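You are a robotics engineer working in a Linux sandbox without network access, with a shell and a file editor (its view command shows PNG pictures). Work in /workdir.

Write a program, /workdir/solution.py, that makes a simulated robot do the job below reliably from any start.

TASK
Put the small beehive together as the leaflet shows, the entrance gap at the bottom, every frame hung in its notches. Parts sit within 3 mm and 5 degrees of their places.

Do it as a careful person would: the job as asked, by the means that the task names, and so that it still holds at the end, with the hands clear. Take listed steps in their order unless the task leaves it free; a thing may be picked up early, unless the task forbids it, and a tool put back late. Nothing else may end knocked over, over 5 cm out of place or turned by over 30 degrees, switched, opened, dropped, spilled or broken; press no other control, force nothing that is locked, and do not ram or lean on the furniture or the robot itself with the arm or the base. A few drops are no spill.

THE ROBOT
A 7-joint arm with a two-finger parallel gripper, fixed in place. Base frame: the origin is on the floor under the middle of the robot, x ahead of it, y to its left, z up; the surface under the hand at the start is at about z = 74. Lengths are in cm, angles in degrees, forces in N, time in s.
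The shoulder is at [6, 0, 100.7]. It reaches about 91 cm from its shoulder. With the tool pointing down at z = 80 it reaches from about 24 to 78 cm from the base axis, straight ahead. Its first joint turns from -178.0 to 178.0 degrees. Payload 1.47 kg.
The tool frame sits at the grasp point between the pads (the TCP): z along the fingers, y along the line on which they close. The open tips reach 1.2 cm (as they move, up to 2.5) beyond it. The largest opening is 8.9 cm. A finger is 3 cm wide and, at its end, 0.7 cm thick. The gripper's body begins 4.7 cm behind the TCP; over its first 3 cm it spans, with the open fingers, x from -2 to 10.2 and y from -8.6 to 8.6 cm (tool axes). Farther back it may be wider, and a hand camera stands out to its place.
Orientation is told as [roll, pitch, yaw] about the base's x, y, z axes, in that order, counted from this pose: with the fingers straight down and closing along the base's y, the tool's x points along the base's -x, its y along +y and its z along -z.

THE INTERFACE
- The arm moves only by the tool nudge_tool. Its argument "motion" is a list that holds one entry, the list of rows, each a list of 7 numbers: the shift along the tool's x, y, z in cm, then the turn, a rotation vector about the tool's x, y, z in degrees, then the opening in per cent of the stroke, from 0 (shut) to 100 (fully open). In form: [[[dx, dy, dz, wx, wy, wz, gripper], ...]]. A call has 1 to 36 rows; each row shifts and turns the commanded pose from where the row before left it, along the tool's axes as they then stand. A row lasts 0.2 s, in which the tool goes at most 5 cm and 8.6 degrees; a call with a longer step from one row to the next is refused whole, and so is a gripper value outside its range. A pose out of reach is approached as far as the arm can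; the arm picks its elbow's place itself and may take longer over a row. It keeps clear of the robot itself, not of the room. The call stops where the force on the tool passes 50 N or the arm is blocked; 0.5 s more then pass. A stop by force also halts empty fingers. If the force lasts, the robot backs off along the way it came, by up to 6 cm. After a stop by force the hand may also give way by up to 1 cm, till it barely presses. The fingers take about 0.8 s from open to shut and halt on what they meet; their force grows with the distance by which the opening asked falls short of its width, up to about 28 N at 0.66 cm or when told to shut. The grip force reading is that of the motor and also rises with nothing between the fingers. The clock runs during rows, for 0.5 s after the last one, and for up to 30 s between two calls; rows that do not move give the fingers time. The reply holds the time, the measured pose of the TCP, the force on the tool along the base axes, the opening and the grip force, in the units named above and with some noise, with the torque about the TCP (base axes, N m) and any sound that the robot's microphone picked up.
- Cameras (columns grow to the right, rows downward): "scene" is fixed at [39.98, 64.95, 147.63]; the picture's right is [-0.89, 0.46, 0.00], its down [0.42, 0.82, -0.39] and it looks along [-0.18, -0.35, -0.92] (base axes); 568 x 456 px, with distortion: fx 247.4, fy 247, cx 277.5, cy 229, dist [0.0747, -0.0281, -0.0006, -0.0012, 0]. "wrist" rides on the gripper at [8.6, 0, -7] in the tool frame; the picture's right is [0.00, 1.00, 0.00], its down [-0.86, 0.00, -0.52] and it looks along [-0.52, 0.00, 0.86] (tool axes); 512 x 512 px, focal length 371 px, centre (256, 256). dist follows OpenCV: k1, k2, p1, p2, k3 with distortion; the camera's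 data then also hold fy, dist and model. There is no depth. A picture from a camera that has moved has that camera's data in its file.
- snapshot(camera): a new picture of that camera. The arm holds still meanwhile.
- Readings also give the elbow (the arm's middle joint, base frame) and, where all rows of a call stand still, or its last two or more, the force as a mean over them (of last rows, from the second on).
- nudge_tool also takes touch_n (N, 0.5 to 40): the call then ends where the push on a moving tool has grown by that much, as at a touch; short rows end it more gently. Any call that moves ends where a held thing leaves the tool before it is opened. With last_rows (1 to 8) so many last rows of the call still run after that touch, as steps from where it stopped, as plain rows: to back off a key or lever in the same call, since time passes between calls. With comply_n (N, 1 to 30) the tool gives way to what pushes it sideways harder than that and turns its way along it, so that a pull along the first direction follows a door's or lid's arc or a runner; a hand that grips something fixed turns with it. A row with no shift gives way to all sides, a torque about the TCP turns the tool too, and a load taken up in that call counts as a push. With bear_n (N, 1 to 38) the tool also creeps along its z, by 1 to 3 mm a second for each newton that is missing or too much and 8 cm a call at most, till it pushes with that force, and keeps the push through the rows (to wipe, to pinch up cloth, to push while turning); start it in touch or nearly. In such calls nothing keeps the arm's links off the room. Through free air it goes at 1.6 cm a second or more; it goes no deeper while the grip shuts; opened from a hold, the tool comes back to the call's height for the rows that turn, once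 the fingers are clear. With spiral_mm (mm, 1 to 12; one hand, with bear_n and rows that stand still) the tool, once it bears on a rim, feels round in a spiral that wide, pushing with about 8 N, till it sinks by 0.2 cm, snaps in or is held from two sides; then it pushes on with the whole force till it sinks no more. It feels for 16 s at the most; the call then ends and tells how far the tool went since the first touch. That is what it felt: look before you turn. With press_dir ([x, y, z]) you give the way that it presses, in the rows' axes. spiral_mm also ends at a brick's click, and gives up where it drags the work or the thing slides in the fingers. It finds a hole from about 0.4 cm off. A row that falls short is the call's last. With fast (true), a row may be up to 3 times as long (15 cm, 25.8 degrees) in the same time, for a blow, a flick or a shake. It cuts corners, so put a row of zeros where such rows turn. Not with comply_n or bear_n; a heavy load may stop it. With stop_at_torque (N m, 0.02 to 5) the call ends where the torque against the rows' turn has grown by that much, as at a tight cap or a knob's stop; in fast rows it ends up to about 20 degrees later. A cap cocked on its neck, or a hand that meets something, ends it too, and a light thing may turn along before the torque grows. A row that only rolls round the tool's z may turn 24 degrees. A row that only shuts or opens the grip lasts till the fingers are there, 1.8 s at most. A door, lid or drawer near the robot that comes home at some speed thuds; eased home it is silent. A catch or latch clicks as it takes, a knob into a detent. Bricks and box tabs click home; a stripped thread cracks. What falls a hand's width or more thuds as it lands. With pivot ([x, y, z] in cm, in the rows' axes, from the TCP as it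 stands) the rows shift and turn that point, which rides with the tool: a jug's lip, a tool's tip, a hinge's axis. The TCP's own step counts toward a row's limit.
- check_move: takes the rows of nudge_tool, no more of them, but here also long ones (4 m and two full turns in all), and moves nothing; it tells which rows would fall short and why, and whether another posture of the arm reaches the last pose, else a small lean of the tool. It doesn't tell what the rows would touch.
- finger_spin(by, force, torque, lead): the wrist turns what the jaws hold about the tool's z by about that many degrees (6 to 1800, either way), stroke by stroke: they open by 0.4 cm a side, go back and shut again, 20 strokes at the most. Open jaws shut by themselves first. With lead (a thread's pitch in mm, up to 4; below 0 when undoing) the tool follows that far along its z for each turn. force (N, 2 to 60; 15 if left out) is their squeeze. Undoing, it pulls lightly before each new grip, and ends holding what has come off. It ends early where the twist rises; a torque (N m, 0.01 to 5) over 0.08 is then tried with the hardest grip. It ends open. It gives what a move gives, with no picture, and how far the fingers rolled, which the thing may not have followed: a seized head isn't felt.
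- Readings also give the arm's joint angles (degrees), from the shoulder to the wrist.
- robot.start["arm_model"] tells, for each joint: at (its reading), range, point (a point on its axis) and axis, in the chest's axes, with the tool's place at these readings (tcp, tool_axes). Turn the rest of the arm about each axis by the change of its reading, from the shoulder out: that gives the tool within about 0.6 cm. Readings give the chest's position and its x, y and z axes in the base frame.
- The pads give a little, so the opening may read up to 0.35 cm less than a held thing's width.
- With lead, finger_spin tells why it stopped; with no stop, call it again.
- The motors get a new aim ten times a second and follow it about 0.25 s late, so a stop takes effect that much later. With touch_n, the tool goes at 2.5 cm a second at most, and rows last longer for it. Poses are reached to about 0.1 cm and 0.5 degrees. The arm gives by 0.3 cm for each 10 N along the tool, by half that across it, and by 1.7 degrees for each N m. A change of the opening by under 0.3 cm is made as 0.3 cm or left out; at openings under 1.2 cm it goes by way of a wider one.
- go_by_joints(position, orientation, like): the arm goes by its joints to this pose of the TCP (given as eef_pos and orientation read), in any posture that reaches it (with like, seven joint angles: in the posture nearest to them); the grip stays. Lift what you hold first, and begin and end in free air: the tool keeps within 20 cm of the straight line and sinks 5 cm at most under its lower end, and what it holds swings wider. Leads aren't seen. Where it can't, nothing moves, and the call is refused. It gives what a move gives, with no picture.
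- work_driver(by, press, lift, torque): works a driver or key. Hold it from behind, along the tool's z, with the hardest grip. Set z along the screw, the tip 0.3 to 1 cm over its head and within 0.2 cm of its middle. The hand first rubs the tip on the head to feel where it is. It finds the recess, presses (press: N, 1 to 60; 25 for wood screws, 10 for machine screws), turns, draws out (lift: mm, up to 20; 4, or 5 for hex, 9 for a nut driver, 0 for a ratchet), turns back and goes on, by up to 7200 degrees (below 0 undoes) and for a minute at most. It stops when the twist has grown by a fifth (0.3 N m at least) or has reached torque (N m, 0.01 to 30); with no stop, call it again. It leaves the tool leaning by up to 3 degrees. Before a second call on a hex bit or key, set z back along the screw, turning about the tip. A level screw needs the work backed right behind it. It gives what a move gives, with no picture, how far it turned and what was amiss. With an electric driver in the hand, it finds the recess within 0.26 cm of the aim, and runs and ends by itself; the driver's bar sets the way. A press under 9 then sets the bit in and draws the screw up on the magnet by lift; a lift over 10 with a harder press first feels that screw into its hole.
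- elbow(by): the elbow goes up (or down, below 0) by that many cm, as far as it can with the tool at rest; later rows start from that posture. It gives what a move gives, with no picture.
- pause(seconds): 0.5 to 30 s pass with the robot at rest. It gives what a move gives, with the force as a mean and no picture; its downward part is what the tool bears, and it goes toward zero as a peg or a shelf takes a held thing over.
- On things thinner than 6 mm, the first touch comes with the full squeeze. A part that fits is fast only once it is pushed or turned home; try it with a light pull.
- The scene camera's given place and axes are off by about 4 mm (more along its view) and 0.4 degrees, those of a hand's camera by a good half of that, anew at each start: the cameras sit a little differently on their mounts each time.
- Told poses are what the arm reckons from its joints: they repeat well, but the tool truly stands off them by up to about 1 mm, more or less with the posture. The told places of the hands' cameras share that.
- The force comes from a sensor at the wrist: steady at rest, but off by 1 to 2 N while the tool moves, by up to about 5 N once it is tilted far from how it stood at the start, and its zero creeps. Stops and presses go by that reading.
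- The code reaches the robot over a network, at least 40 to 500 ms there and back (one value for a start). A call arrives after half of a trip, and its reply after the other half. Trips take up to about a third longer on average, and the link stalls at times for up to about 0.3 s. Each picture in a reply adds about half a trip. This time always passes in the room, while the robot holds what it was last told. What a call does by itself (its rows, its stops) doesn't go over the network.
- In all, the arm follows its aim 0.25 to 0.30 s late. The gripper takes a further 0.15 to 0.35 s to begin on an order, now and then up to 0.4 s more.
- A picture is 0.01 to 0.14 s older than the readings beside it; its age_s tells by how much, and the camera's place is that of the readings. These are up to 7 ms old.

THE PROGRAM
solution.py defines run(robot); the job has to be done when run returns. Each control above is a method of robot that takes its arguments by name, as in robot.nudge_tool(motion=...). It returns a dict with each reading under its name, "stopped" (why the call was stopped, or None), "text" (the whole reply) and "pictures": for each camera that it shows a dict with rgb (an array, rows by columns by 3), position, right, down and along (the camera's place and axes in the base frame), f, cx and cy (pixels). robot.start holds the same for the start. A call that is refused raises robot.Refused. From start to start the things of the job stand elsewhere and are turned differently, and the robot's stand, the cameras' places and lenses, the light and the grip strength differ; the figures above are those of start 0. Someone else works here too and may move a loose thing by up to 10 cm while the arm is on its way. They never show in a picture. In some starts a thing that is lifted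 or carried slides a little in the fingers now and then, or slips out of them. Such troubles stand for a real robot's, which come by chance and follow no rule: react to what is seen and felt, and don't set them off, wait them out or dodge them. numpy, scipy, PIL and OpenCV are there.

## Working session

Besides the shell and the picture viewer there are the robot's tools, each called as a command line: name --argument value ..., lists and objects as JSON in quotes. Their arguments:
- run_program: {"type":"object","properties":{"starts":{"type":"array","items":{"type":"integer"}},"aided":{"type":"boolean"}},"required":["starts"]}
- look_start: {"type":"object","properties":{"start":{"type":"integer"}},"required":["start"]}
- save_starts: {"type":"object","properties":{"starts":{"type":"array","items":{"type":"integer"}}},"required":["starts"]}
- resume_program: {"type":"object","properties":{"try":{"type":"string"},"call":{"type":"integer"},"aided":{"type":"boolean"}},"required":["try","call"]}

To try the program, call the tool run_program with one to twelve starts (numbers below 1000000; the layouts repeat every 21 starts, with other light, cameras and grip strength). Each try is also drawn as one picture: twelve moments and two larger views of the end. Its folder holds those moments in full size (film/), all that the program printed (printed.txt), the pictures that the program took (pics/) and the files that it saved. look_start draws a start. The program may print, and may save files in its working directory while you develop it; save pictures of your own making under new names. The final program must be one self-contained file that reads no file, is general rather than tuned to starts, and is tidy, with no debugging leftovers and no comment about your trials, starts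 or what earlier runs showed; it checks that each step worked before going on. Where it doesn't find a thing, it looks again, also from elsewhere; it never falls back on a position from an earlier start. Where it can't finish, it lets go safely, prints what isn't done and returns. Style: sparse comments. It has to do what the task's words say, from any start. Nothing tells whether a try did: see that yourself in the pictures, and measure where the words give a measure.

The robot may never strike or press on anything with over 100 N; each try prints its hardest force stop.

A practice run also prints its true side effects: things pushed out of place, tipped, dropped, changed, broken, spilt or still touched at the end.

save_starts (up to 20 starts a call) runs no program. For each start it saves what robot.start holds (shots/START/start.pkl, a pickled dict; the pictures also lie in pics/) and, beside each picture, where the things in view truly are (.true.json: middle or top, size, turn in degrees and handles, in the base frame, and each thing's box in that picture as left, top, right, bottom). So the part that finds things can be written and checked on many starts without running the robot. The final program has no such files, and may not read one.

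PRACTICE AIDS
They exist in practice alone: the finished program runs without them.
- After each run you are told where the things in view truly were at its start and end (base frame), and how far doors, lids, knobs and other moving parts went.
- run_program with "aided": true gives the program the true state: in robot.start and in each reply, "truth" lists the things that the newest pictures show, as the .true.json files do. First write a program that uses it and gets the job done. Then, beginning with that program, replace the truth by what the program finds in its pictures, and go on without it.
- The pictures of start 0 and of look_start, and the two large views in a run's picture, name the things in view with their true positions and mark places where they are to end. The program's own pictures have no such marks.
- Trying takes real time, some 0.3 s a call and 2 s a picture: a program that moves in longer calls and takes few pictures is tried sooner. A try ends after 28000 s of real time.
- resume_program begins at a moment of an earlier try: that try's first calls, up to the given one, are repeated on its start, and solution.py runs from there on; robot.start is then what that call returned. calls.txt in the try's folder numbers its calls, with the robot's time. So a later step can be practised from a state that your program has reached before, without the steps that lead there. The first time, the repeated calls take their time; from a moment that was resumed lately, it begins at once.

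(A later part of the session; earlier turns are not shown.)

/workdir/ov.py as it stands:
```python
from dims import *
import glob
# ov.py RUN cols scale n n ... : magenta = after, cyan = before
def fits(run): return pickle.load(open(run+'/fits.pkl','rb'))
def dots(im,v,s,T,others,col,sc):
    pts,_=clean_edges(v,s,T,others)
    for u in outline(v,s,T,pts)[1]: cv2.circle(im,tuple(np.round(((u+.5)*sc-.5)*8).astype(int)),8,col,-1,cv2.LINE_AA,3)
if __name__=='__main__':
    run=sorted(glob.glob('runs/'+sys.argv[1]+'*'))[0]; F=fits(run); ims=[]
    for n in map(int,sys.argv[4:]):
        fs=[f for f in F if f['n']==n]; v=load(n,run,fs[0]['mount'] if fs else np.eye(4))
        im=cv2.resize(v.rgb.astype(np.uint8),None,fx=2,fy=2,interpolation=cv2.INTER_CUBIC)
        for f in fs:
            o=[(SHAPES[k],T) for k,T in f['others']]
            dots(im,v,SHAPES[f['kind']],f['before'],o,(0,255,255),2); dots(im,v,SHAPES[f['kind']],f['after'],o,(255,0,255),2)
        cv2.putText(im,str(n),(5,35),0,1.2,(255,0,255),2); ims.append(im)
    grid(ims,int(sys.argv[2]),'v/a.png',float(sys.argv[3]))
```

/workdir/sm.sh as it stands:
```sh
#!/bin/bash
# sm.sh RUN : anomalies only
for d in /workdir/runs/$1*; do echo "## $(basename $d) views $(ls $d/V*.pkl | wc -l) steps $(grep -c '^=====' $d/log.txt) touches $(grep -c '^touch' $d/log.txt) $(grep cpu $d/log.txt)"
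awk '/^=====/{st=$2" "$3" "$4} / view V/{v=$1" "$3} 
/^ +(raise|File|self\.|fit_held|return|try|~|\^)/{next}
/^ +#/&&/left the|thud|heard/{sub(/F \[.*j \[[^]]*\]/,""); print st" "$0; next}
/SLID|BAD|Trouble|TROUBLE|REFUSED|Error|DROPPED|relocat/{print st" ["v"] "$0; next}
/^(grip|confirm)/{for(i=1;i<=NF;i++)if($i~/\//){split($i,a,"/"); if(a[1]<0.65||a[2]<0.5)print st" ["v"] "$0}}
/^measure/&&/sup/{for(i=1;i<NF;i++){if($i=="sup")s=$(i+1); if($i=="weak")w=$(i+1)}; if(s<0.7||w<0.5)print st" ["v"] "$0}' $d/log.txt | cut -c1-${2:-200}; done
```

```bash
cd /workdir; cp -r src src_021; ./sm.sh 021 170 | grep -v -E "frame.*SLID|confirm honey"
```

```text
## 021_start0 views 113 steps 17 touches 17 cpu 48
brood box (0, [#116 V025] measure floor sup 0.55 weak 0.73 n 75 col 0.59 [-0.03, 0.04, -0.0, 0.0, -0.0, 0.39] [52.46, 35.33, 73.98]
deep frame (6, [#264 V051] grip deep frame 69 0.63/0.48 [-0.02, 0.02, -0.0, 0.06, -0.0, -0.01] 
## 021_start1 views 119 steps 17 touches 18 cpu 50
deep frame (-6, [#136 V029] confirm deep frame 96 0.75/0.45 [0.19, -0.02, -0.0, -0.0, 0.02, -0.06]
deep frame (-3, [#166 V034] confirm deep frame 83 0.76/0.44 [-0.1, -0.01, -0.01, -0.0, -0.0, -0.0]
shallow frame (-6, [#343 V067] confirm shallow frame 95 0.62/0.38 [-0.04, -0.03, -0.0, -0.0, 0.0, 0.01]
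shallow frame (-6, [#356 V070] grip shallow frame 79 0.64/0.59 [0.01, 0.02, -0.0, 0.07, 0.01, 0.03] 
bung (0, 0, [#533 V102] grip bung 61 0.87/0.86 [-0.06, -0.01, 0.12, -0.05, 0.69, -0.01] SLID
bung (0, 0, [#538 V103] check bung [-0.06, 0.03, -0.32, 1.11, 0.05, 0.0] BAD
bung (0, 0, [#538 V103] TROUBLE the bung is not at its place
bung (0, 0, [#550 V105] confirm bung 66 0.53/0.48 [-0.08, -0.04, -0.0, -0.02, -0.0, 0.5]
bung (0, 0, [#555 V106] grip bung 105 0.78/0.71 [0.04, -0.0, -0.11, -0.22, -2.55, -0.0] SLID
## 021_start10 views 119 steps 17 touches 17 cpu 52
roof (0, 0, [#564 V107] TROUBLE the fingers missed the roof
roof (0, 0, [#575 V108] TROUBLE the fingers missed the roof
roof (0, 0, [#586 V109] TROUBLE the fingers missed the roof
roof (0, 0, [#624 V114] confirm roof 90 0.94/0.35 [0.16, 0.03, 0.06, 0.1, -0.0, 0.17]
roof (0, 0, [#629 V115] grip roof 91 0.76/0.35 [-0.03, 0.01, 0.01, 0.14, -0.01, 0.05] 
roof (0, 0, [#633 V116] grip roof 89 0.75/0.35 [-0.0, 0.01, 0.01, 0.02, -0.01, 0.01] 
roof (0, 0, [#637 V117] grip roof 91 0.74/0.35 [-0.01, 0.02, -0.0, 0.42, 0.01, 0.1] 
## 021_start13 views 123 steps 17 touches 18 cpu 56
shallow frame (-3, [#403 V077] confirm shallow frame 86 0.74/0.42 [0.13, -0.01, -0.01, -0.0, -0.01, 0.05]
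crown board (0, [#535 V101] grip crown board 129 0.90/0.81 [-0.05, -0.02, 0.05, 0.11, -0.27, -0.03] SLID
bung (0, 0, [#558 V105] grip bung 103 0.82/0.76 [-0.15, -0.05, 0.13, 0.16, -1.02, -0.0] SLID
roof (0, 0, [#575 V109] TROUBLE the fingers missed the roof
roof (0, 0, [#587 V110] TROUBLE the fingers missed the roof
roof (0, 0, [#598 V111] TROUBLE the fingers missed the roof
roof (0, 0, [#610 V112] TROUBLE the fingers missed the roof
roof (0, 0, [#623 V113] TROUBLE the fingers missed the roof
roof (0, 0, [#659 V118] confirm roof 94 0.89/0.35 [0.14, -0.04, 0.08, -0.06, -0.02, -0.09]
roof (0, 0, [#664 V119] grip roof 95 0.96/0.96 [-0.03, -0.0, -0.04, 0.17, -0.19, 0.07] SLID
## 021_start15 views 153 steps 9 touches 44 cpu 60
brood box (0, [#135 V027] grip brood box 169 0.95/0.92 [-0.03, 0.01, 0.86, 0.59, -0.34, 0.04] SLID
honey box (0, [#355 V069] grip honey box 154 0.81/0.79 [0.02, 0.03, 0.24, -1.03, -0.03, 0.18] SLID
honey box (0, [#384 V077] grip honey box 0 0.00/0.00 [0.0, 0.0, 0.0, -0.0, 0.0, 0.0] 
honey box (0, [#384 V077] TROUBLE the honey box does not go down
honey box (0, [#456 V092] TROUBLE the honey box does not go down
honey box (0, [#481 V095] grip honey box 216 0.85/0.76 [0.12, -0.01, 0.94, 0.76, 5.29, -0.09] SLID
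honey box (0, [#526 V105] grip honey box 167 0.89/0.74 [0.05, -0.02, -0.05, 0.11, 2.53, -0.01] SLID
honey box (0, [#533 V107] TROUBLE the honey box does not go down
honey box (0, [#607 V122] TROUBLE the honey box does not go down
honey box (0, [#632 V125] grip honey box 158 0.90/0.77 [0.01, 0.0, -0.22, 0.18, 0.23, -0.05] SLID
honey box (0, [#672 V134] grip honey box 115 0.87/0.75 [0.06, -0.0, -0.02, 0.08, 0.88, -0.01] SLID
honey box (0, [#672 V134] measure excluder sup 0.41 weak 0.44 n 59 col 0.49 [-0.21, -0.29, -0.0, -0.0, 0.0, 0.93] [40.68, -16.05, 88.0]
honey box (0, [#676 V135] grip honey box 112 0.86/0.73 [0.14, 0.01, 0.38, -0.4, 5.83, 0.05] SLID
honey box (0, [#685 V137] grip honey box 48 0.86/0.84 [-0.02, 0.01, -0.1, -0.11, 5.88, 0.02] SLID
honey box (0, [#685 V137] TROUBLE the honey box does not go down
honey box (0, [#729 V144] grip honey box 108 0.89/0.89 [-0.05, -0.01, 0.19, 0.06, 2.17, 0.05] SLID
honey box (0, [#749 V149] measure excluder sup 0.92 weak 0.49 n 64 col 0.57 [-0.01, 0.56, -0.1, 0.44, 2.72, -0.39] [41.41, -17.59, 87.9]
honey box (0, [#764 V152] TROUBLE the honey box does not go down
honey box (0, [#764 V152] <run_path>.Trouble: the honey box could not be put in its place
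## 021_start4 views 120 steps 17 touches 17 cpu 51
honey box (0, [#307 V060] TROUBLE the fingers did not get round the honey box
honey box (0, [#317 V061] measure honey box sup 0.39 weak 0.35 n 605 col 0.48 [0.62, 0.18, -0.17, -2.08, -0.16, -0.16] [72.66, 27.19, 73.84]
honey box (0, [#329 V064] relocated honey box [70.23 26.57 73.98]
shallow frame (-3, [#396 V077] confirm shallow frame 81 0.72/0.27 [0.11, 0.01, -0.01, -0.0, -0.01, 0.0]
bung (0, 0, [#559 V107] grip bung 61 0.93/0.91 [-0.2, 0.0, 0.26, -0.05, -0.92, -0.01] SLID
roof (0, 0, [#568 V109] TROUBLE the fingers missed the roof
roof (0, 0, [#580 V110] TROUBLE the fingers missed the roof
## 021_start7 views 117 steps 17 touches 16 cpu 56
roof (0, 0, [#574 V107] TROUBLE the fingers missed the roof
roof (0, 0, [#587 V108] measure roof sup 0.24 weak 0.14 n 239 col 0.87 [1.11, -1.07, -0.14, -3.88, -0.07, -9.92] [93.15, 6.62, 73.77]
roof (0, 0, [#600 V111] relocated roof [93.96  8.48 73.99]
roof (0, 0, [#604 V112] TROUBLE the fingers missed the roof
roof (0, 0, [#615 V113] measure roof sup 0.43 weak 0.12 n 202 col 0.72 [-1.15, 0.09, -0.05, -0.34, -0.1, -16.14] [93.13, 7.7, 73.88]
roof (0, 0, [#627 V116] relocated roof [97.27 10.41 73.99]
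roof (0, 0, [#627 V116] TROUBLE there is no room to take the roof
roof (0, 0, [#627 V116] TROUBLE there is no room to take the roof
roof (0, 0, [#627 V116] TROUBLE there is no room to take the roof
roof (0, 0, [#627 V116] TROUBLE there is no room to take the roof
roof (0, 0, [#627 V116] <run_path>.Trouble: the roof could not be put in its place
## 021_start9 views 127 steps 17 touches 20 cpu 50
deep frame (6, [#292 V055] grip deep frame 69 0.77/0.45 [0.02, -0.0, 0.0, -0.03, 0.02, -0.01] 
shallow frame (-3, [#397 V075] confirm shallow frame 96 0.66/0.38 [0.12, 0.01, -0.02, 0.0, -0.02, 0.04]
shallow frame (0, [#425 V080] confirm shallow frame 85 0.67/0.28 [0.13, 0.0, -0.01, 0.0, -0.01, -0.07]
shallow frame (3, [#454 V085] confirm shallow frame 86 0.72/0.38 [0.11, 0.01, -0.02, 0.01, -0.01, 0.0]
bung (0, 0, [#539 V101] TROUBLE the fingers missed the bung
bung (0, 0, [#550 V102] measure bung sup 0.17 weak 0.17 n 128 col 0.00 [-1.21, -0.76, -0.0, -0.0, -0.07, -2.0] [22.43, 65.91, 73.96]
bung (0, 0, [#562 V105] relocated bung [30.35 69.29 74.  ]
```

```bash
cd /workdir; cat > sl.sh <<'E'
#!/bin/bash
# sl.sh RUNDIR from to : log between call numbers, compact
awk -v a=$2 -v b=$3 '/^ +#[0-9]+ /{n=substr($1,2)+0} n>=a&&n<=b' /workdir/runs/$1/log.txt | grep -v -E "fit_held|pause" | sed -E 's/ j \[[^]]*\]//; s/the force on the tool changed by as much as was asked; the commanded pose now lies/TOUCH/; s/ +#/#/; s/nudge //' | cut -c1-${4:-175}
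E
chmod +x sl.sh; ./sl.sh 021_start7 570 583; echo; ./sl.sh 021_start10 560 600 | grep -E "plan|measure|down|w [0-9.]+ 2[0-9]|TROUB"; echo; ./sl.sh 021_start13 570 640 | grep -E "plan|measure|down|w [0-9.]+ 2[0-9]|TROUB";  ./sl.sh 021_start4 566 596 | grep -E "plan|measure|down|w [0-9.]+ 2[0-9]|TROUB"
```

```text
#570 view V106
measure crown board sup 1.00 weak 1.00 n 324 col 0.94 [-0.02, -0.16, 0.0, 0.01, 0.0, -0.02] [51.64, 33.09, 95.6]
measure bung sup 0.92 weak 0.90 n 78 col 0.98 [-0.01, 0.03, -0.18, -0.68, -1.55, 0.0] [51.62, 33.1, 95.42]
check bung [-0.01, 0.03, -0.18, -0.68, -1.55, 0.0] ok
===== roof (0, 0, 20.7)
aside roof 8
plan roof 11.2 1.55 [-1.2, 1.2, 7.1, -52.4, 21.7, 126.5]
#571 13 950.7 [88.25, 5.45, 109.78] [-0.1, 44.9, -160.6] F [0.2, 0.2, 0.7] [-0.07, 0.08, 0.0] w 7.65 0.1 
#572 4 953.0 [90.25, 5.41, 92.25] [0.0, 44.8, -160.6] F [0.4, 0.6, 0.3] [-0.1, 0.06, -0.04] w 7.65 0.1 
#574 view V107
measure roof sup 0.97 weak 0.97 n 214 col 1.00 [-0.01, 0.13, -0.09, 0.04, 0.01, -0.09] [91.71, 6.09, 73.91]
#575 3 958.4 [90.03, 5.53, 84.29] [-0.1, 44.9, -161.1] F [0.4, 0.3, 0.8] [-0.08, 0.11, 0.0] w 7.65 0.1 
#576 2 959.7 [90.12, 5.54, 83.29] [-0.1, 44.9, -161.1] F [0.1, 0.4, 0.5] [-0.08, 0.05, -0.03] w 7.65 0.0 
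#577 2 960.8 [90.11, 5.55, 83.28] [-0.1, 44.9, -161.1] F [0.3, 0.4, 0.5] [-0.08, 0.08, -0.02] w 7.65 0.0 
#578 2 962.6 [90.0, 5.47, 83.05] [-0.1, 44.8, -161.1] F [0.3, 0.4, 0.8] [-0.09, 0.1, -0.02] w 7.65 0.1 
   settle [1.1, 1.0, 0.8] [0.05, 0.04, 0.15] [0.1, 0.2, -0.2]
#579 10 966.1 [89.99, 5.5, 81.22] [-0.1, 44.9, -161.1] F [0.6, 0.1, 0.5] [-0.07, 0.12, 0.0] w 7.65 0.1 
   down 0.17 None
#580 1 968.1 [90.08, 5.35, 82.19] [0.0, 45.4, -160.5] F [-3.7, -1.6, 9.5] [-0.04, 0.07, 0.17] w 2.16 27.2 ['mean force: [-1.63, -1.08, 4.63]']
#581 1 972.1 [90.07, 5.54, 82.57] [-0.3, 45.0, -161.2] F [0.0, 0.6, 0.6] [-0.1, 0.04, -0.05] w 7.68 0.0 ['mean force: [0.23, 0.49, 0.87]']
TROUBLE the fingers missed the roof
#583 5 975.0 [89.96, 5.49, 85.17] [-0.2, 45.0, -161.2] F [0.1, 0.7, 0.8] [-0.11, 0.08, -0.05] w 7.68 0.1 
aside roof 8
plan roof 11.1 1.55 [-1.2, 1.2, 7.1, -52.4, 21.7, 126.5]

measure roof sup 0.86 weak 0.79 n 201 col 0.99 [0.01, -0.03, -0.03, 0.05, -0.01, -0.03] [55.93, -69.16, 73.97]
   down -0.04 None
#568 1 1119.5 [55.11, -67.85, 82.17] [-0.1, 45.9, 119.7] F [1.8, 2.7, 7.2] [-0.3, 0.15, -0.63] w 2.28 27.9 ['mean force: [2.5, 2.31, 4.48]']
TROUBLE the fingers missed the roof
plan roof 10.2 1.55 [1.5, 0.9, 7.1, -11.8, 43.9, 28.4]
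measure roof sup 0.89 weak 0.83 n 197 col 0.99 [-0.43, 0.28, 0.0, 0.2, 0.15, 10.55] [55.66, -69.6, 73.97]
   down -0.06 None
#579 1 1142.8 [54.57, -68.48, 82.27] [0.7, 45.7, 130.8] F [1.9, 2.9, 7.4] [-0.26, 0.17, -0.64] w 2.28 28.0 ['mean force: [2.22, 2.55, 4.03]']
TROUBLE the fingers missed the roof
plan roof 8.8 1.55 [1.5, 0.9, 7.1, -11.8, 43.9, 28.4]
measure roof sup 0.92 weak 0.86 n 198 col 0.99 [-0.51, 0.3, -0.0, -0.01, -0.01, 6.78] [55.46, -70.16, 73.97]
   down 0.03 None
#592 1 1168.2 [54.21, -69.19, 82.16] [0.1, 45.9, 137.4] F [2.4, 2.3, 7.1] [-0.26, 0.13, -0.67] w 2.32 28.0 ['mean force: [2.5, 2.22, 2.82]']
TROUBLE the fingers missed the roof
plan roof 7.4 1.55 [1.7, 0.5, 7.1, -5.9, 44.7, 14.2]
measure roof sup 0.94 weak 0.90 n 201 col 1.00 [-0.57, 0.41, 0.01, -0.01, 0.01, 9.4] [55.25, -70.83, 73.99]

measure crown board sup 0.99 weak 0.99 n 317 col 0.89 [-0.0, -0.01, -0.04, -0.03, -0.01, 0.02] [56.59, 24.16, 95.56]
measure bung sup 0.76 weak 0.77 n 125 col 0.95 [-0.01, -0.01, -0.01, -0.0, 0.0, 0.0] [56.58, 24.16, 95.59]
plan roof 10.6 1.55 [1.5, 0.9, 7.1, -11.8, 43.9, 28.4]
measure roof sup 0.95 weak 0.92 n 199 col 0.99 [-0.01, -0.0, 0.06, 0.06, 0.01, -0.05] [93.75, -0.49, 74.07]
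   down 0.18 None
#580 1 891.6 [92.22, -0.06, 82.55] [-0.3, 45.7, 164.6] F [-1.3, 0.3, 9.3] [-0.01, -0.02, -0.29] w 2.21 25.8 ['mean force: [-0.21, 0.69, 3.97]']
TROUBLE the fingers missed the roof
plan roof 10.6 1.55 [1.5, 0.9, 7.1, -11.8, 43.9, 28.4]
measure roof sup 0.93 weak 0.88 n 199 col 0.99 [-0.33, 0.21, -0.01, 0.06, 0.01, 6.26] [93.84, -0.87, 74.06]
   down -0.03 None
#591 1 911.0 [92.35, -0.62, 82.48] [0.4, 45.7, 171.3] F [-1.4, 0.6, 9.1] [-0.03, 0.04, -0.38] w 2.23 25.9 ['mean force: [-0.75, 0.82, 5.72]']
TROUBLE the fingers missed the roof
plan roof 10.4 1.55 [1.5, 0.9, 7.1, -11.8, 43.9, 28.4]
measure roof sup 0.92 weak 0.86 n 202 col 0.99 [-0.44, 0.23, 0.01, 0.05, 0.02, 5.94] [94.04, -1.32, 74.07]
   down 0.08 None
#603 1 931.4 [92.54, -1.24, 82.58] [0.1, 46.0, 177.2] F [-1.4, 1.3, 9.3] [-0.03, 0.06, -0.35] w 2.16 25.7 ['mean force: [-0.51, 1.24, 5.54]']
TROUBLE the fingers missed the roof
plan roof 10.4 1.55 [1.5, 0.9, 7.1, -11.8, 43.9, 28.4]
measure roof sup 0.92 weak 0.88 n 204 col 0.99 [-0.46, 0.17, 0.01, 0.04, 0.02, 5.11] [94.33, -1.72, 74.08]
   down 0.02 None
#616 1 952.8 [92.8, -1.85, 82.36] [-0.3, 45.7, -178.3] F [-0.8, 0.5, 9.1] [0.0, -0.01, -0.36] w 2.28 25.9 ['mean force: [-0.48, 0.93, 5.9]']
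TROUBLE the fingers missed the roof
plan roof 10.8 1.55 [1.5, 0.9, 7.1, -11.8, 43.9, 28.4]
measure roof sup 0.90 weak 0.84 n 205 col 0.99 [-0.52, 0.26, 0.01, 0.14, 0.43, 8.0] [94.67, -2.19, 74.1]
   down 0.11 None
#627 1 972.2 [93.14, -2.58, 82.56] [1.0, 46.3, -169.3] F [-0.4, 1.5, 9.2] [0.02, 0.01, -0.26] w 2.16 25.8 ['mean force: [-0.29, 1.31, 4.08]']
TROUBLE the fingers missed the roof
plan roof 9.8 1.55 [3.3, 0.0, 7.1, 0.0, 45.0, 0.0]
measure roof sup 0.92 weak 0.91 n 228 col 0.99 [-0.45, 0.4, -0.03, 0.02, -0.01, 5.61] [94.97, -2.72, 74.08]
   down 0.06 None
#638 1 991.4 [91.83, -1.84, 81.25] [0.7, 45.4, 166.6] F [0.6, -0.7, 0.0] [0.11, 0.08, -0.09] w 1.79 26.0 ['mean force: [0.2, -0.05, -0.12]']
measure roof sup 0.86 weak 0.79 n 204 col 0.99 [-0.02, 0.01, 0.01, 0.04, -0.0, 0.18] [88.97, 8.45, 74.0]
   down -0.01 None
#573 1 967.5 [87.56, 9.12, 82.34] [-0.6, 45.7, 156.5] F [-2.4, -0.8, 10.2] [0.02, -0.1, -0.33] w 2.29 28.3 ['mean force: [-0.78, -0.34, 4.78]']
TROUBLE the fingers missed the roof
plan roof 9.2 1.55 [1.5, 0.9, 7.1, -11.8, 43.9, 28.4]
measure roof sup 0.85 weak 0.76 n 202 col 0.99 [-0.41, 0.16, -0.0, 0.04, 0.0, 7.33] [89.09, 8.02, 74.0]
   down -0.06 None
#584 1 988.5 [87.57, 8.45, 82.03] [-0.6, 45.6, 163.5] F [-0.7, -0.6, 8.1] [0.05, -0.09, -0.47] w 2.53 27.9 ['mean force: [-0.31, -0.38, 5.06]']
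TROUBLE the fingers missed the roof
plan roof 8.3 1.55 [1.7, 0.5, 7.1, -5.9, 44.7, 14.2]
measure roof sup 0.91 weak 0.85 n 204 col 1.00 [-0.42, 0.25, -0.01, 0.03, 0.02, 10.48] [89.2, 7.54, 73.99]
```

```bash
cd /workdir; ./sl.sh 021_start15 318 368 165 | grep -v -E "^ +settle"; python ov.py 021_start15 4 0.4 65 66 67 68 69 70 71 73
```

```text
#319 view V061
grip excluder 93 0.96/0.87 [-0.02, -0.03, 0.0, 0.06, -0.0, -0.03] 
touch [-0.06, 0.02, -0.02, -0.02, 0.17, 0.06] [0.4, -0.8, 1.9] [-0.03, 0.19, 0.03]
#320 1 502.3 [44.01, -9.4, 90.94] [0.1, 0.1, -174.5] F [0.4, 0.0, -0.4] [0.03, 0.06, 0.0] w 1.2 29.0 
#321 1 503.5 [44.02, -9.45, 90.97] [0.1, 0.1, -174.6] F [0.1, -0.1, 0.6] [-0.01, 0.01, 0.0] w 1.92 0.0 ['mean force: [0.11, -0.2, 0.33]']
#322 3 504.7 [43.99, -9.45, 92.35] [0.1, 0.2, -174.6] F [0.0, 0.0, 0.4] [-0.02, 0.01, 0.0] w 1.92 0.1 
#323 4 506.1 [43.97, -9.43, 101.38] [0.1, 0.3, -174.6] F [0.4, -0.4, 0.8] [0.05, 0.06, -0.01] w 4.03 0.0 
#325 view V062
measure excluder sup 0.98 weak 0.97 n 296 col 0.91 [-0.05, -0.0, -0.01, -0.04, 0.0, 0.03] [44.64, -16.3, 87.99]
check excluder [-0.05, -0.0, -0.01, -0.04, 0.0, 0.03] ok
===== honey box (0, 0, 13.1)
plan honey box 0.5 3.4 [0.0, -6.8, 7.6, 0.0, 0.0, 0.0]
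#326 14 512.4 [61.41, -35.77, 101.31] [0.0, -0.1, 94.2] F [0.4, 0.0, 0.4] [-0.02, 0.06, -0.01] w 3.24 0.1 
#327 3 514.3 [63.59, -37.14, 92.71] [-0.1, 0.0, 94.3] F [0.1, -0.5, 0.4] [0.07, 0.02, 0.0] w 3.24 0.1 
#329 view V063
measure honey box sup 0.94 weak 0.93 n 569 col 0.84 [-0.02, -0.02, 0.0, -0.09, -0.05, 0.01] [56.77, -37.56, 74.01]
#330 2 518.7 [63.58, -37.1, 86.72] [0.0, -0.1, 94.3] F [-0.1, -0.6, 0.9] [0.06, -0.01, 0.0] w 3.24 0.0 
#331 2 520.5 [63.59, -37.12, 85.64] [-0.1, -0.1, 94.3] F [0.0, -0.1, 0.4] [0.01, 0.01, 0.0] w 3.24 0.0 
#332 21 525.3 [63.56, -37.11, 81.57] [0.0, -0.1, 94.3] F [0.1, -0.1, 0.6] [0.0, 0.01, -0.01] w 3.24 0.1 
   down -0.05 None
#333 1 526.6 [63.56, -37.1, 81.68] [0.0, -0.1, 94.2] F [-0.2, 0.4, 1.0] [-0.06, 0.04, -0.13] w 1.39 28.1 ['mean force: [0.1, -0.2, 0.7]']
#335 view V064
confirm honey box 126 0.68/0.43 [-0.01, 0.02, -0.0, 0.01, -0.0, -0.06]
#336 5 529.5 [63.52, -37.14, 85.56] [0.0, -0.2, 94.2] F [-0.4, -0.2, -2.1] [0.03, -0.19, 0.01] w 1.92 6.1 
#337 17 534.7 [44.09, -9.52, 101.24] [-0.1, -0.6, -174.9] F [0.5, 0.0, -2.5] [0.19, 0.06, 0.01] w 1.39 27.3 
#338 1 535.5 [44.11, -9.55, 101.26] [0.0, 0.0, -174.8] F [0.1, -0.2, -2.2] [0.2, 0.04, 0.0] w 1.39 27.5 ['mean force: [0.04, -0.21, -2.08]']
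#340 view V065
grip honey box 125 0.84/0.73 [0.01, -0.02, 0.0, 0.29, 0.0, -0.03] 
measure excluder sup 0.82 weak 0.78 n 107 col 0.67 [-0.01, 0.02, -0.0, -0.02, 0.02, 0.02] [44.66, -16.32, 88.0]
#341 2 537.7 [44.11, -9.59, 98.84] [0.0, 0.0, -174.8] F [-0.1, -0.3, -1.9] [0.22, -0.01, 0.0] w 1.39 27.7 
#342 3 538.9 [44.03, -9.55, 97.51] [0.0, -0.1, -174.8] F [0.0, -0.2, -2.1] [0.2, 0.02, 0.01] w 1.39 27.9 
#344 view V066
grip honey box 125 0.85/0.71 [0.0, 0.0, 0.0, 0.12, -0.01, -0.01] 
measure excluder sup 0.85 weak 0.85 n 172 col 0.57 [0.01, 0.01, -0.01, -0.03, 0.03, 0.01] [44.65, -16.33, 87.99]
#345 2 541.2 [44.05, -9.54, 97.35] [0.4, -0.2, -174.8] F [0.0, -0.2, -2.2] [0.21, 0.02, 0.01] w 1.39 28.0 
#346 29 545.7 [44.02, -9.53, 95.48] [0.3, -0.3, -174.8] F [-0.7, 0.1, -2.0] [0.24, 0.05, 0.01] w 1.39 28.2 ["stopped in row 20: TOUCH on the row's line, as far along
#348 view V067
grip honey box 127 0.74/0.59 [-0.02, -0.07, 0.01, 1.05, 0.03, -0.05] 
touch [-0.02, -0.13, 0.63, -1.17, -0.12, -0.07] [-1.2, 0.8, -0.9] [0.29, 0.19, 0.0]
#349 6 548.8 [44.02, -9.57, 97.55] [0.4, 0.0, -174.8] F [0.1, -0.3, -2.2] [0.22, 0.03, 0.0] w 1.39 27.7 
#351 view V068
grip honey box 174 0.77/0.60 [-0.02, 0.0, -0.01, 0.29, -0.0, -0.0] 
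measure excluder sup 0.75 weak 0.65 n 72 col 0.53 [-0.05, 0.1, -0.0, -0.0, 0.0, -0.25] [44.71, -16.42, 88.0]
#352 2 551.0 [44.24, -9.65, 97.26] [1.9, -0.1, -175.3] F [0.0, 0.1, -2.3] [0.16, 0.02, 0.01] w 1.39 27.8 
#353 29 554.9 [44.24, -9.71, 95.99] [1.9, -0.1, -175.3] F [0.2, -0.1, -1.5] [0.2, 0.08, 0.01] w 1.39 27.4 ["stopped in row 16: TOUCH on the row's line, as far along 
#355 view V069
grip honey box 154 0.81/0.79 [0.02, 0.03, 0.24, -1.03, -0.03, 0.18] SLID
touch [-0.06, 0.23, 1.12, 1.17, -0.06, -0.4] [0.2, 0.2, -1.9] [0.17, 0.07, 0.01]
#356 4 557.8 [44.2, -9.68, 97.61] [1.9, 0.0, -175.2] F [0.2, -0.1, -2.6] [0.2, 0.05, 0.0] w 1.39 28.1 
#358 view V070
grip honey box 171 0.81/0.80 [-0.01, 0.0, -0.01, -0.28, -0.05, 0.02] 
measure excluder sup 0.80 weak 0.80 n 75 col 0.53 [-0.03, 0.14, 0.0, 0.01, -0.0, -0.32] [44.75, -16.56, 88.0]
#359 2 560.1 [44.29, -10.04, 97.52] [0.3, 0.0, -175.3] F [0.0, -0.1, -2.3] [0.19, 0.02, 0.01] w 1.39 27.5 
#360 2 561.0 [44.23, -9.95, 97.52] [0.4, 0.0, -175.2] F [0.1, -0.2, -2.2] [0.21, 0.05, 0.0] w 1.39 28.1 
#361 29 565.3 [44.26, -9.95, 95.97] [0.4, -0.1, -175.2] F [0.1, -0.2, -1.2] [0.21, 0.09, 0.01] w 1.39 28.0 ["stopped in row 19: TOUCH on the row's line, as far along
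#363 view V071
grip honey box 156 0.84/0.82 [0.04, 0.02, 0.01, 0.31, 0.01, -0.02] 
touch [-0.06, 0.15, 0.93, -0.36, 0.01, -0.18] [0.3, 0.1, -1.8] [0.17, 0.11, 0.01]
#364 5 568.2 [44.29, -9.95, 97.69] [0.4, 0.1, -175.3] F [0.3, 0.0, -2.4] [0.19, 0.07, 0.01] w 1.39 28.0 
#366 view V072
grip honey box 168 0.81/0.81 [-0.04, 0.0, -0.01, -0.41, -0.05, -0.01] 
measure excluder sup 0.92 weak 0.84 n 67 col 0.54 [0.41, -0.0, -0.05, 1.3, 2.1, 1.84] [44.34, -16.59, 87.95]
#367 2 570.6 [43.63, -9.71, 97.47] [0.4, 0.0, -173.4] F [0.1, -0.2, -2.0] [0.21, 0.04, 0.01] w 1.39 28.0 
#368 29 575.1 [43.68, -9.69, 95.64] [-0.1, -0.2, -173.8] F [0.0, 2.0, -0.3] [0.34, -0.01, -0.13] w 1.39 28.0 ["stopped in row 20: TOUCH on the row's line, as far alo
```

View /workdir/v/a.png

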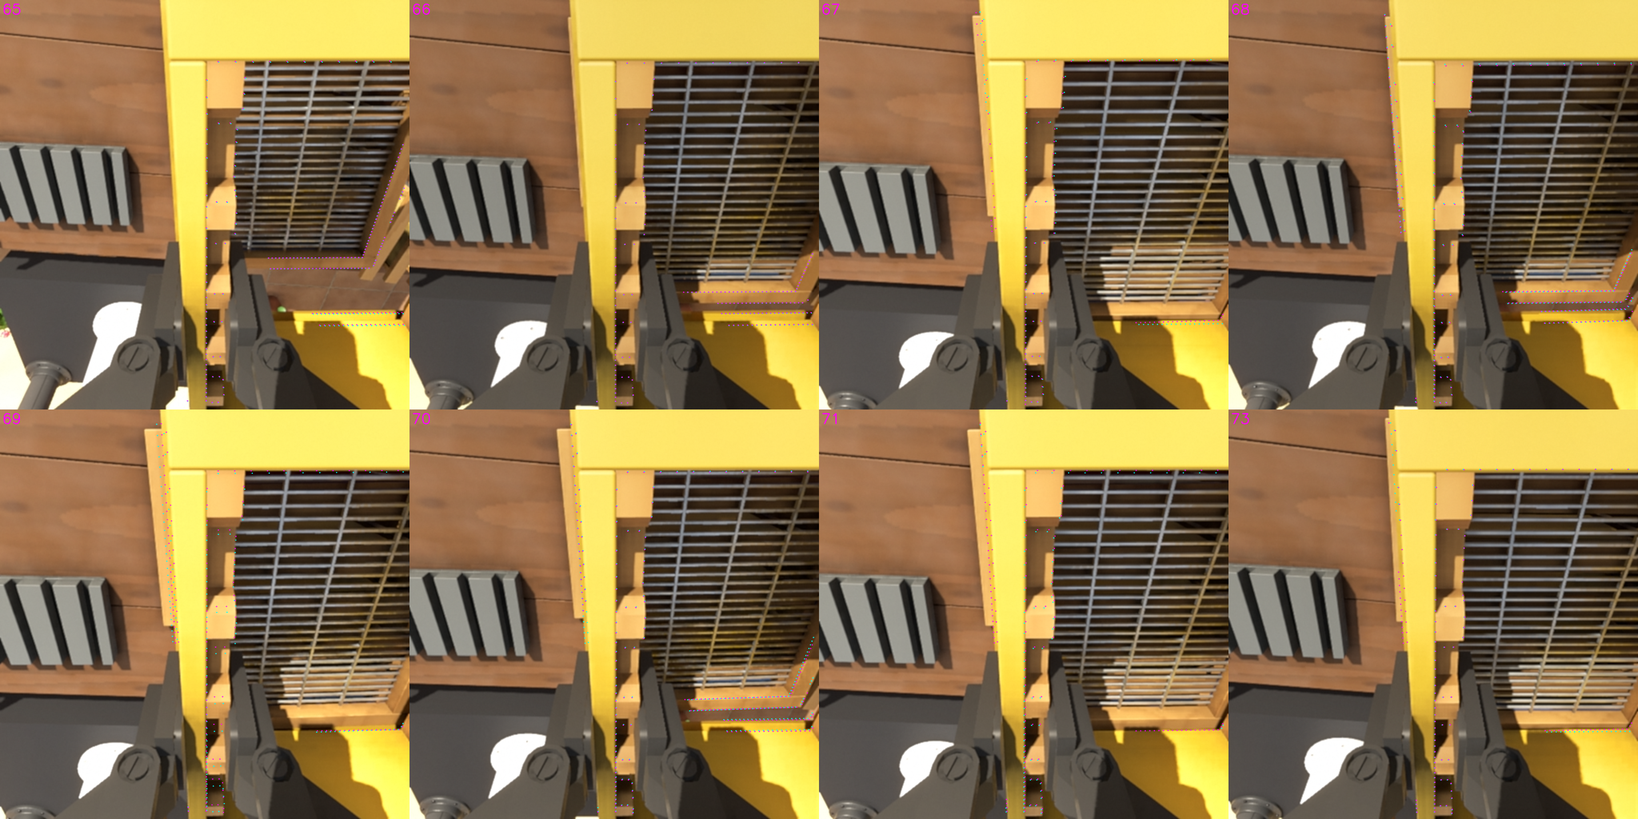

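```bash
cd /workdir; ls; wc -l src/*
```

```text
a.txt
b.txt
ba.pkl
build.sh
cam.py
col.pkl
core.py
dev
dims.py
full.py
g.py
lay
lg.sh
lib0.py
meas.py
mkdev.sh
ov.py
pics
runs
sheet.py
shots
show.py
sl.sh
sm.sh
solution.py
src
src_018
src_021
start0
t1.py
t10.py
t11.py
t12.py
t13.py
t14.py
t15.py
t16.py
t17.py
t2.py
t3.py
t4.py
t5.py
t6.out
t6.py
t7.py
t8.py
t9.py
tr.py
v
   62 src/10_geom.py
  107 src/20_shapes.py
  248 src/30_fit.py
  124 src/40_find.py
  146 src/50_arm.py
  193 src/60_plan.py
  484 src/70_job.py
 1364 total
```

```bash
cd /workdir; cat src/10_geom* src/20_shapes*
```

```text
"""Assembles the small beehive. Lengths are in cm, angles in degrees, poses are 4x4 matrices."""
import functools
import itertools
from dataclasses import dataclass

import cv2
import numpy as np
from scipy.spatial.transform import Rotation

TABLE = 74.0
UP = np.array([0.0, 0.0, 1.0])


# ---------------------------------------------------------------- poses

def pose(p=(0, 0, 0), rot=None):
    T = np.eye(4)
    T[:3, 3] = p
    if rot is not None:
        T[:3, :3] = rot
    return T


def turn(vector):
    return Rotation.from_rotvec(vector, degrees=True).as_matrix()


def flat(x=0.0, y=0.0, z=0.0, yaw=0.0):
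    return pose((x, y, z), turn(UP * yaw))


def inv(T):
    return pose(-T[:3, :3].T @ T[:3, 3], T[:3, :3].T)


def apply(T, points):
    return np.asarray(points, float) @ T[:3, :3].T + T[:3, 3]


def step_of(twist):
    return pose(twist[:3], turn(twist[3:]))


def twist_of(T):
    return np.r_[T[:3, 3], Rotation.from_matrix(T[:3, :3]).as_rotvec(degrees=True)]


def yaw_of(T):
    return np.degrees(np.arctan2(-T[0, 1], T[1, 1]))


def tilt_of(T):
    return np.degrees(np.arccos(np.clip(T[2, 2], -1, 1)))


def wrap(angle, period=360.0):
    return (angle + period / 2) % period - period / 2


def norm(v):
    return np.linalg.norm(v, axis=-1)

# ---------------------------------------------------------------- the things, as unions of painted solids

NONE, WOOD, GREEN, RED, BLUE, YELLOW, WHITE, MESH, OTHER, HAND = range(10)


class Shape:
    """Boxes are (x0, x1, y0, y1, z0, z1, paint), discs round the z axis (radius, z0, z1, paint)."""

    def __init__(self, boxes=(), discs=(), spacing=0.3, least=0):
        table = np.array([*boxes, *((-r, r, -r, r, *rest) for r, *rest in discs)], float)
        self.lo, self.hi, self.paint = table[:, 0:6:2], table[:, 1:6:2], table[:, 6].astype(int)
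        self.round = np.arange(len(table)) >= len(boxes)
        self.low, self.high = self.lo.min(0), self.hi.max(0)
        keys = {}
        self.face = np.array([[keys.setdefault((k, round(row[k], 2), row[6]), len(keys)) for k in range(6)]
                              for row in table])
        edges = [(np.zeros((0, 3)),) * 2]
        for k in np.flatnonzero(~self.round & (self.paint < MESH)):
            edges += self._straight(k, spacing, least)
        for r, bottom, top, _ in discs:
            angles = np.linspace(0, 2 * np.pi, int(12 * r / spacing), endpoint=False)
            out = np.column_stack([np.cos(angles), np.sin(angles), 0 * angles])
            edges += [(r * out + z * UP, np.cross(UP, out)) for z in (bottom, top)]
        self.points, self.tangents = (np.vstack(part) for part in zip(*edges))

    def paint_at(self, points):
        inside = ((points[:, None] > self.lo) & (points[:, None] < self.hi)).all(2)
        inside &= ~self.round | (norm(points[:, None, :2]) < self.hi[:, 0])
        return np.where(inside.any(1), self.paint[inside.argmax(1)], NONE)

    def _straight(self, index, spacing, least):
        lo, hi, paint, eye = self.lo[index], self.hi[index], self.paint[index], np.eye(3)
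        for k, s, t in itertools.product(range(3), (-1, 1), (-1, 1)):
            a, b = s * eye[(k + 1) % 3], t * eye[(k + 2) % 3]
            count = max(int((hi[k] - lo[k] - 0.1) / spacing), least * (k < 2))
            along = (np.arange(count) - (count - 1) / 2) * min(spacing, (hi[k] - lo[k]) / (count + 1))
            p = (lo + hi) / 2 + (a + b) * (hi - lo) / 2 + along[:, None] * eye[k]
            left, right, corner = (self.paint_at(p + 0.02 * d) for d in (a - b, b - a, a + b))
            convex = (left == NONE) & (right == NONE)
            seam = ((left == NONE) & (right > paint)) | ((right == NONE) & (left > paint))
            keep = (convex | seam) & (corner == NONE)
            yield p[keep], np.tile(eye[k], (keep.sum(), 1))


def mirrored(x0, x1, y0, y1, z0, z1, paint):
    xs, ys = {(x0, x1), (-x1, -x0)}, {(y0, y1), (-y1, -y0)}
    return [(*x, *y, z0, z1, paint) for x in sorted(xs) for y in sorted(ys)]


def ring(x, y, wall_x, wall_y, z0, z1, paint):
    return (mirrored(x - wall_x, x, -y, y, z0, z1, paint)
            + mirrored(wall_x - x, x - wall_x, y - wall_y, y, z0, z1, paint))


def hive_floor():
    boxes = [(-9.2, 9.2, -10.5, 7.5, 0, 1.2, WOOD), (-8, 8, 6.3, 7.5, 1.2, 4, GREEN)]
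    boxes += mirrored(8, 9.2, -7.5, 7.5, 1.2, 4, GREEN)
    for x in ((-8, -7.2), (7.2, 8)):
        boxes += [(*x, -7.5, -7.1, 1.2, 4, GREEN), (*x, -5.67, -5.2, 1.2, 4, GREEN)]
    return Shape(boxes)


def hive_box(skirt, top, paint):
    boxes = ring(9.2, 7.5, 1.2, 0.7, skirt, top, paint)
    boxes += ring(9.85, 8.15, 0.47, 0.47, 0, skirt, paint) + ring(9.85, 8.15, 0.65, 0.65, skirt, skirt + 1.2, paint)
    boxes += mirrored(-8, 8, 6.1, 6.8, skirt, top - 0.93, WOOD)
    for x0, x1 in ((0.9, 2.1), (3.9, 5.1), (6.9, 8)):
        boxes += mirrored(x0, x1, 6.1, 6.8, top - 0.93, top - 0.1, WOOD)
    return Shape(boxes)


def comb_frame(top):
    return Shape([(-0.8, 0.8, -6.75, 6.75, top - 0.7, top, WOOD), (-0.5, 0.5, -5.1, 5.1, 0, top - 0.7, OTHER)]
                 + mirrored(-0.5, 0.5, 5.1, 5.7, 0, top - 0.7, WOOD), least=12)


SHAPES = {
    'floor': hive_floor(),
    'entrance block': Shape([(-7.9, 7.9, -0.6, 0.6, 0.8, 2.7, RED)] + mirrored(1.8, 7.9, -0.6, 0.6, 0, 0.8, RED),
                            least=10),
    'brood box': hive_box(1.2, 11.2, BLUE),
    'honey box': hive_box(2.0, 8.5, YELLOW),
    'deep frame': comb_frame(9.2),
    'shallow frame': comb_frame(5.7),
    'excluder': Shape(ring(9.2, 7.5, 1.2, 1.2, 0, 1.1, WOOD) + [(-8, 8, -6.3, 6.3, 0, 0.3, MESH)]),
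    'crown board': Shape(ring(9.2, 7.5, 1.2, 1.2, 0, 1.1, WOOD) + [(-8, 8, -6.3, 6.3, 0, 0.4, WOOD)],
                         [(1.2, 0, 0.41, OTHER)]),
    'bung': Shape(discs=[(1.65, 0.4, 1.87, WOOD), (1.1, 0, 0.4, WOOD)], spacing=0.2),
    'roof': Shape(ring(9.85, 8.15, 0.47, 0.47, 0, 3.9, GREEN)
                  + [(-9.85, 9.85, -8.15, 8.15, 3.9, 4.2, WHITE), (-4.5, 4.5, -0.8, 0.8, 4.2, 6.0, GREEN)]),
    'leaflet': Shape([(-21, 21, 0, 30, -0.3, 0, WHITE)], spacing=0.6),
    'rack': Shape([(-2.7, 2.7, -5.2, 5.2, 0, 2.4, OTHER)]),
}


def tip_reach(width):
    return np.sqrt(5.5 ** 2 - (width / 2 - 0.9) ** 2) - 3.0


def finger_boxes(width):
    """The fingers with their links, in the tool frame, at this opening."""
    half, tip = width / 2, tip_reach(width)
    steps = ((1.65, 0.7, 0, 0.72), (1.65, 1.35, 0.72, 3.5), (1.9, 2.1, 3.5, 4.6), (1.9, 3.4, 4.6, 7.3))
    return [box for x, thick, near, far in steps
            for box in mirrored(-x, x, half, half + thick, tip - far, tip - near, HAND)]
```

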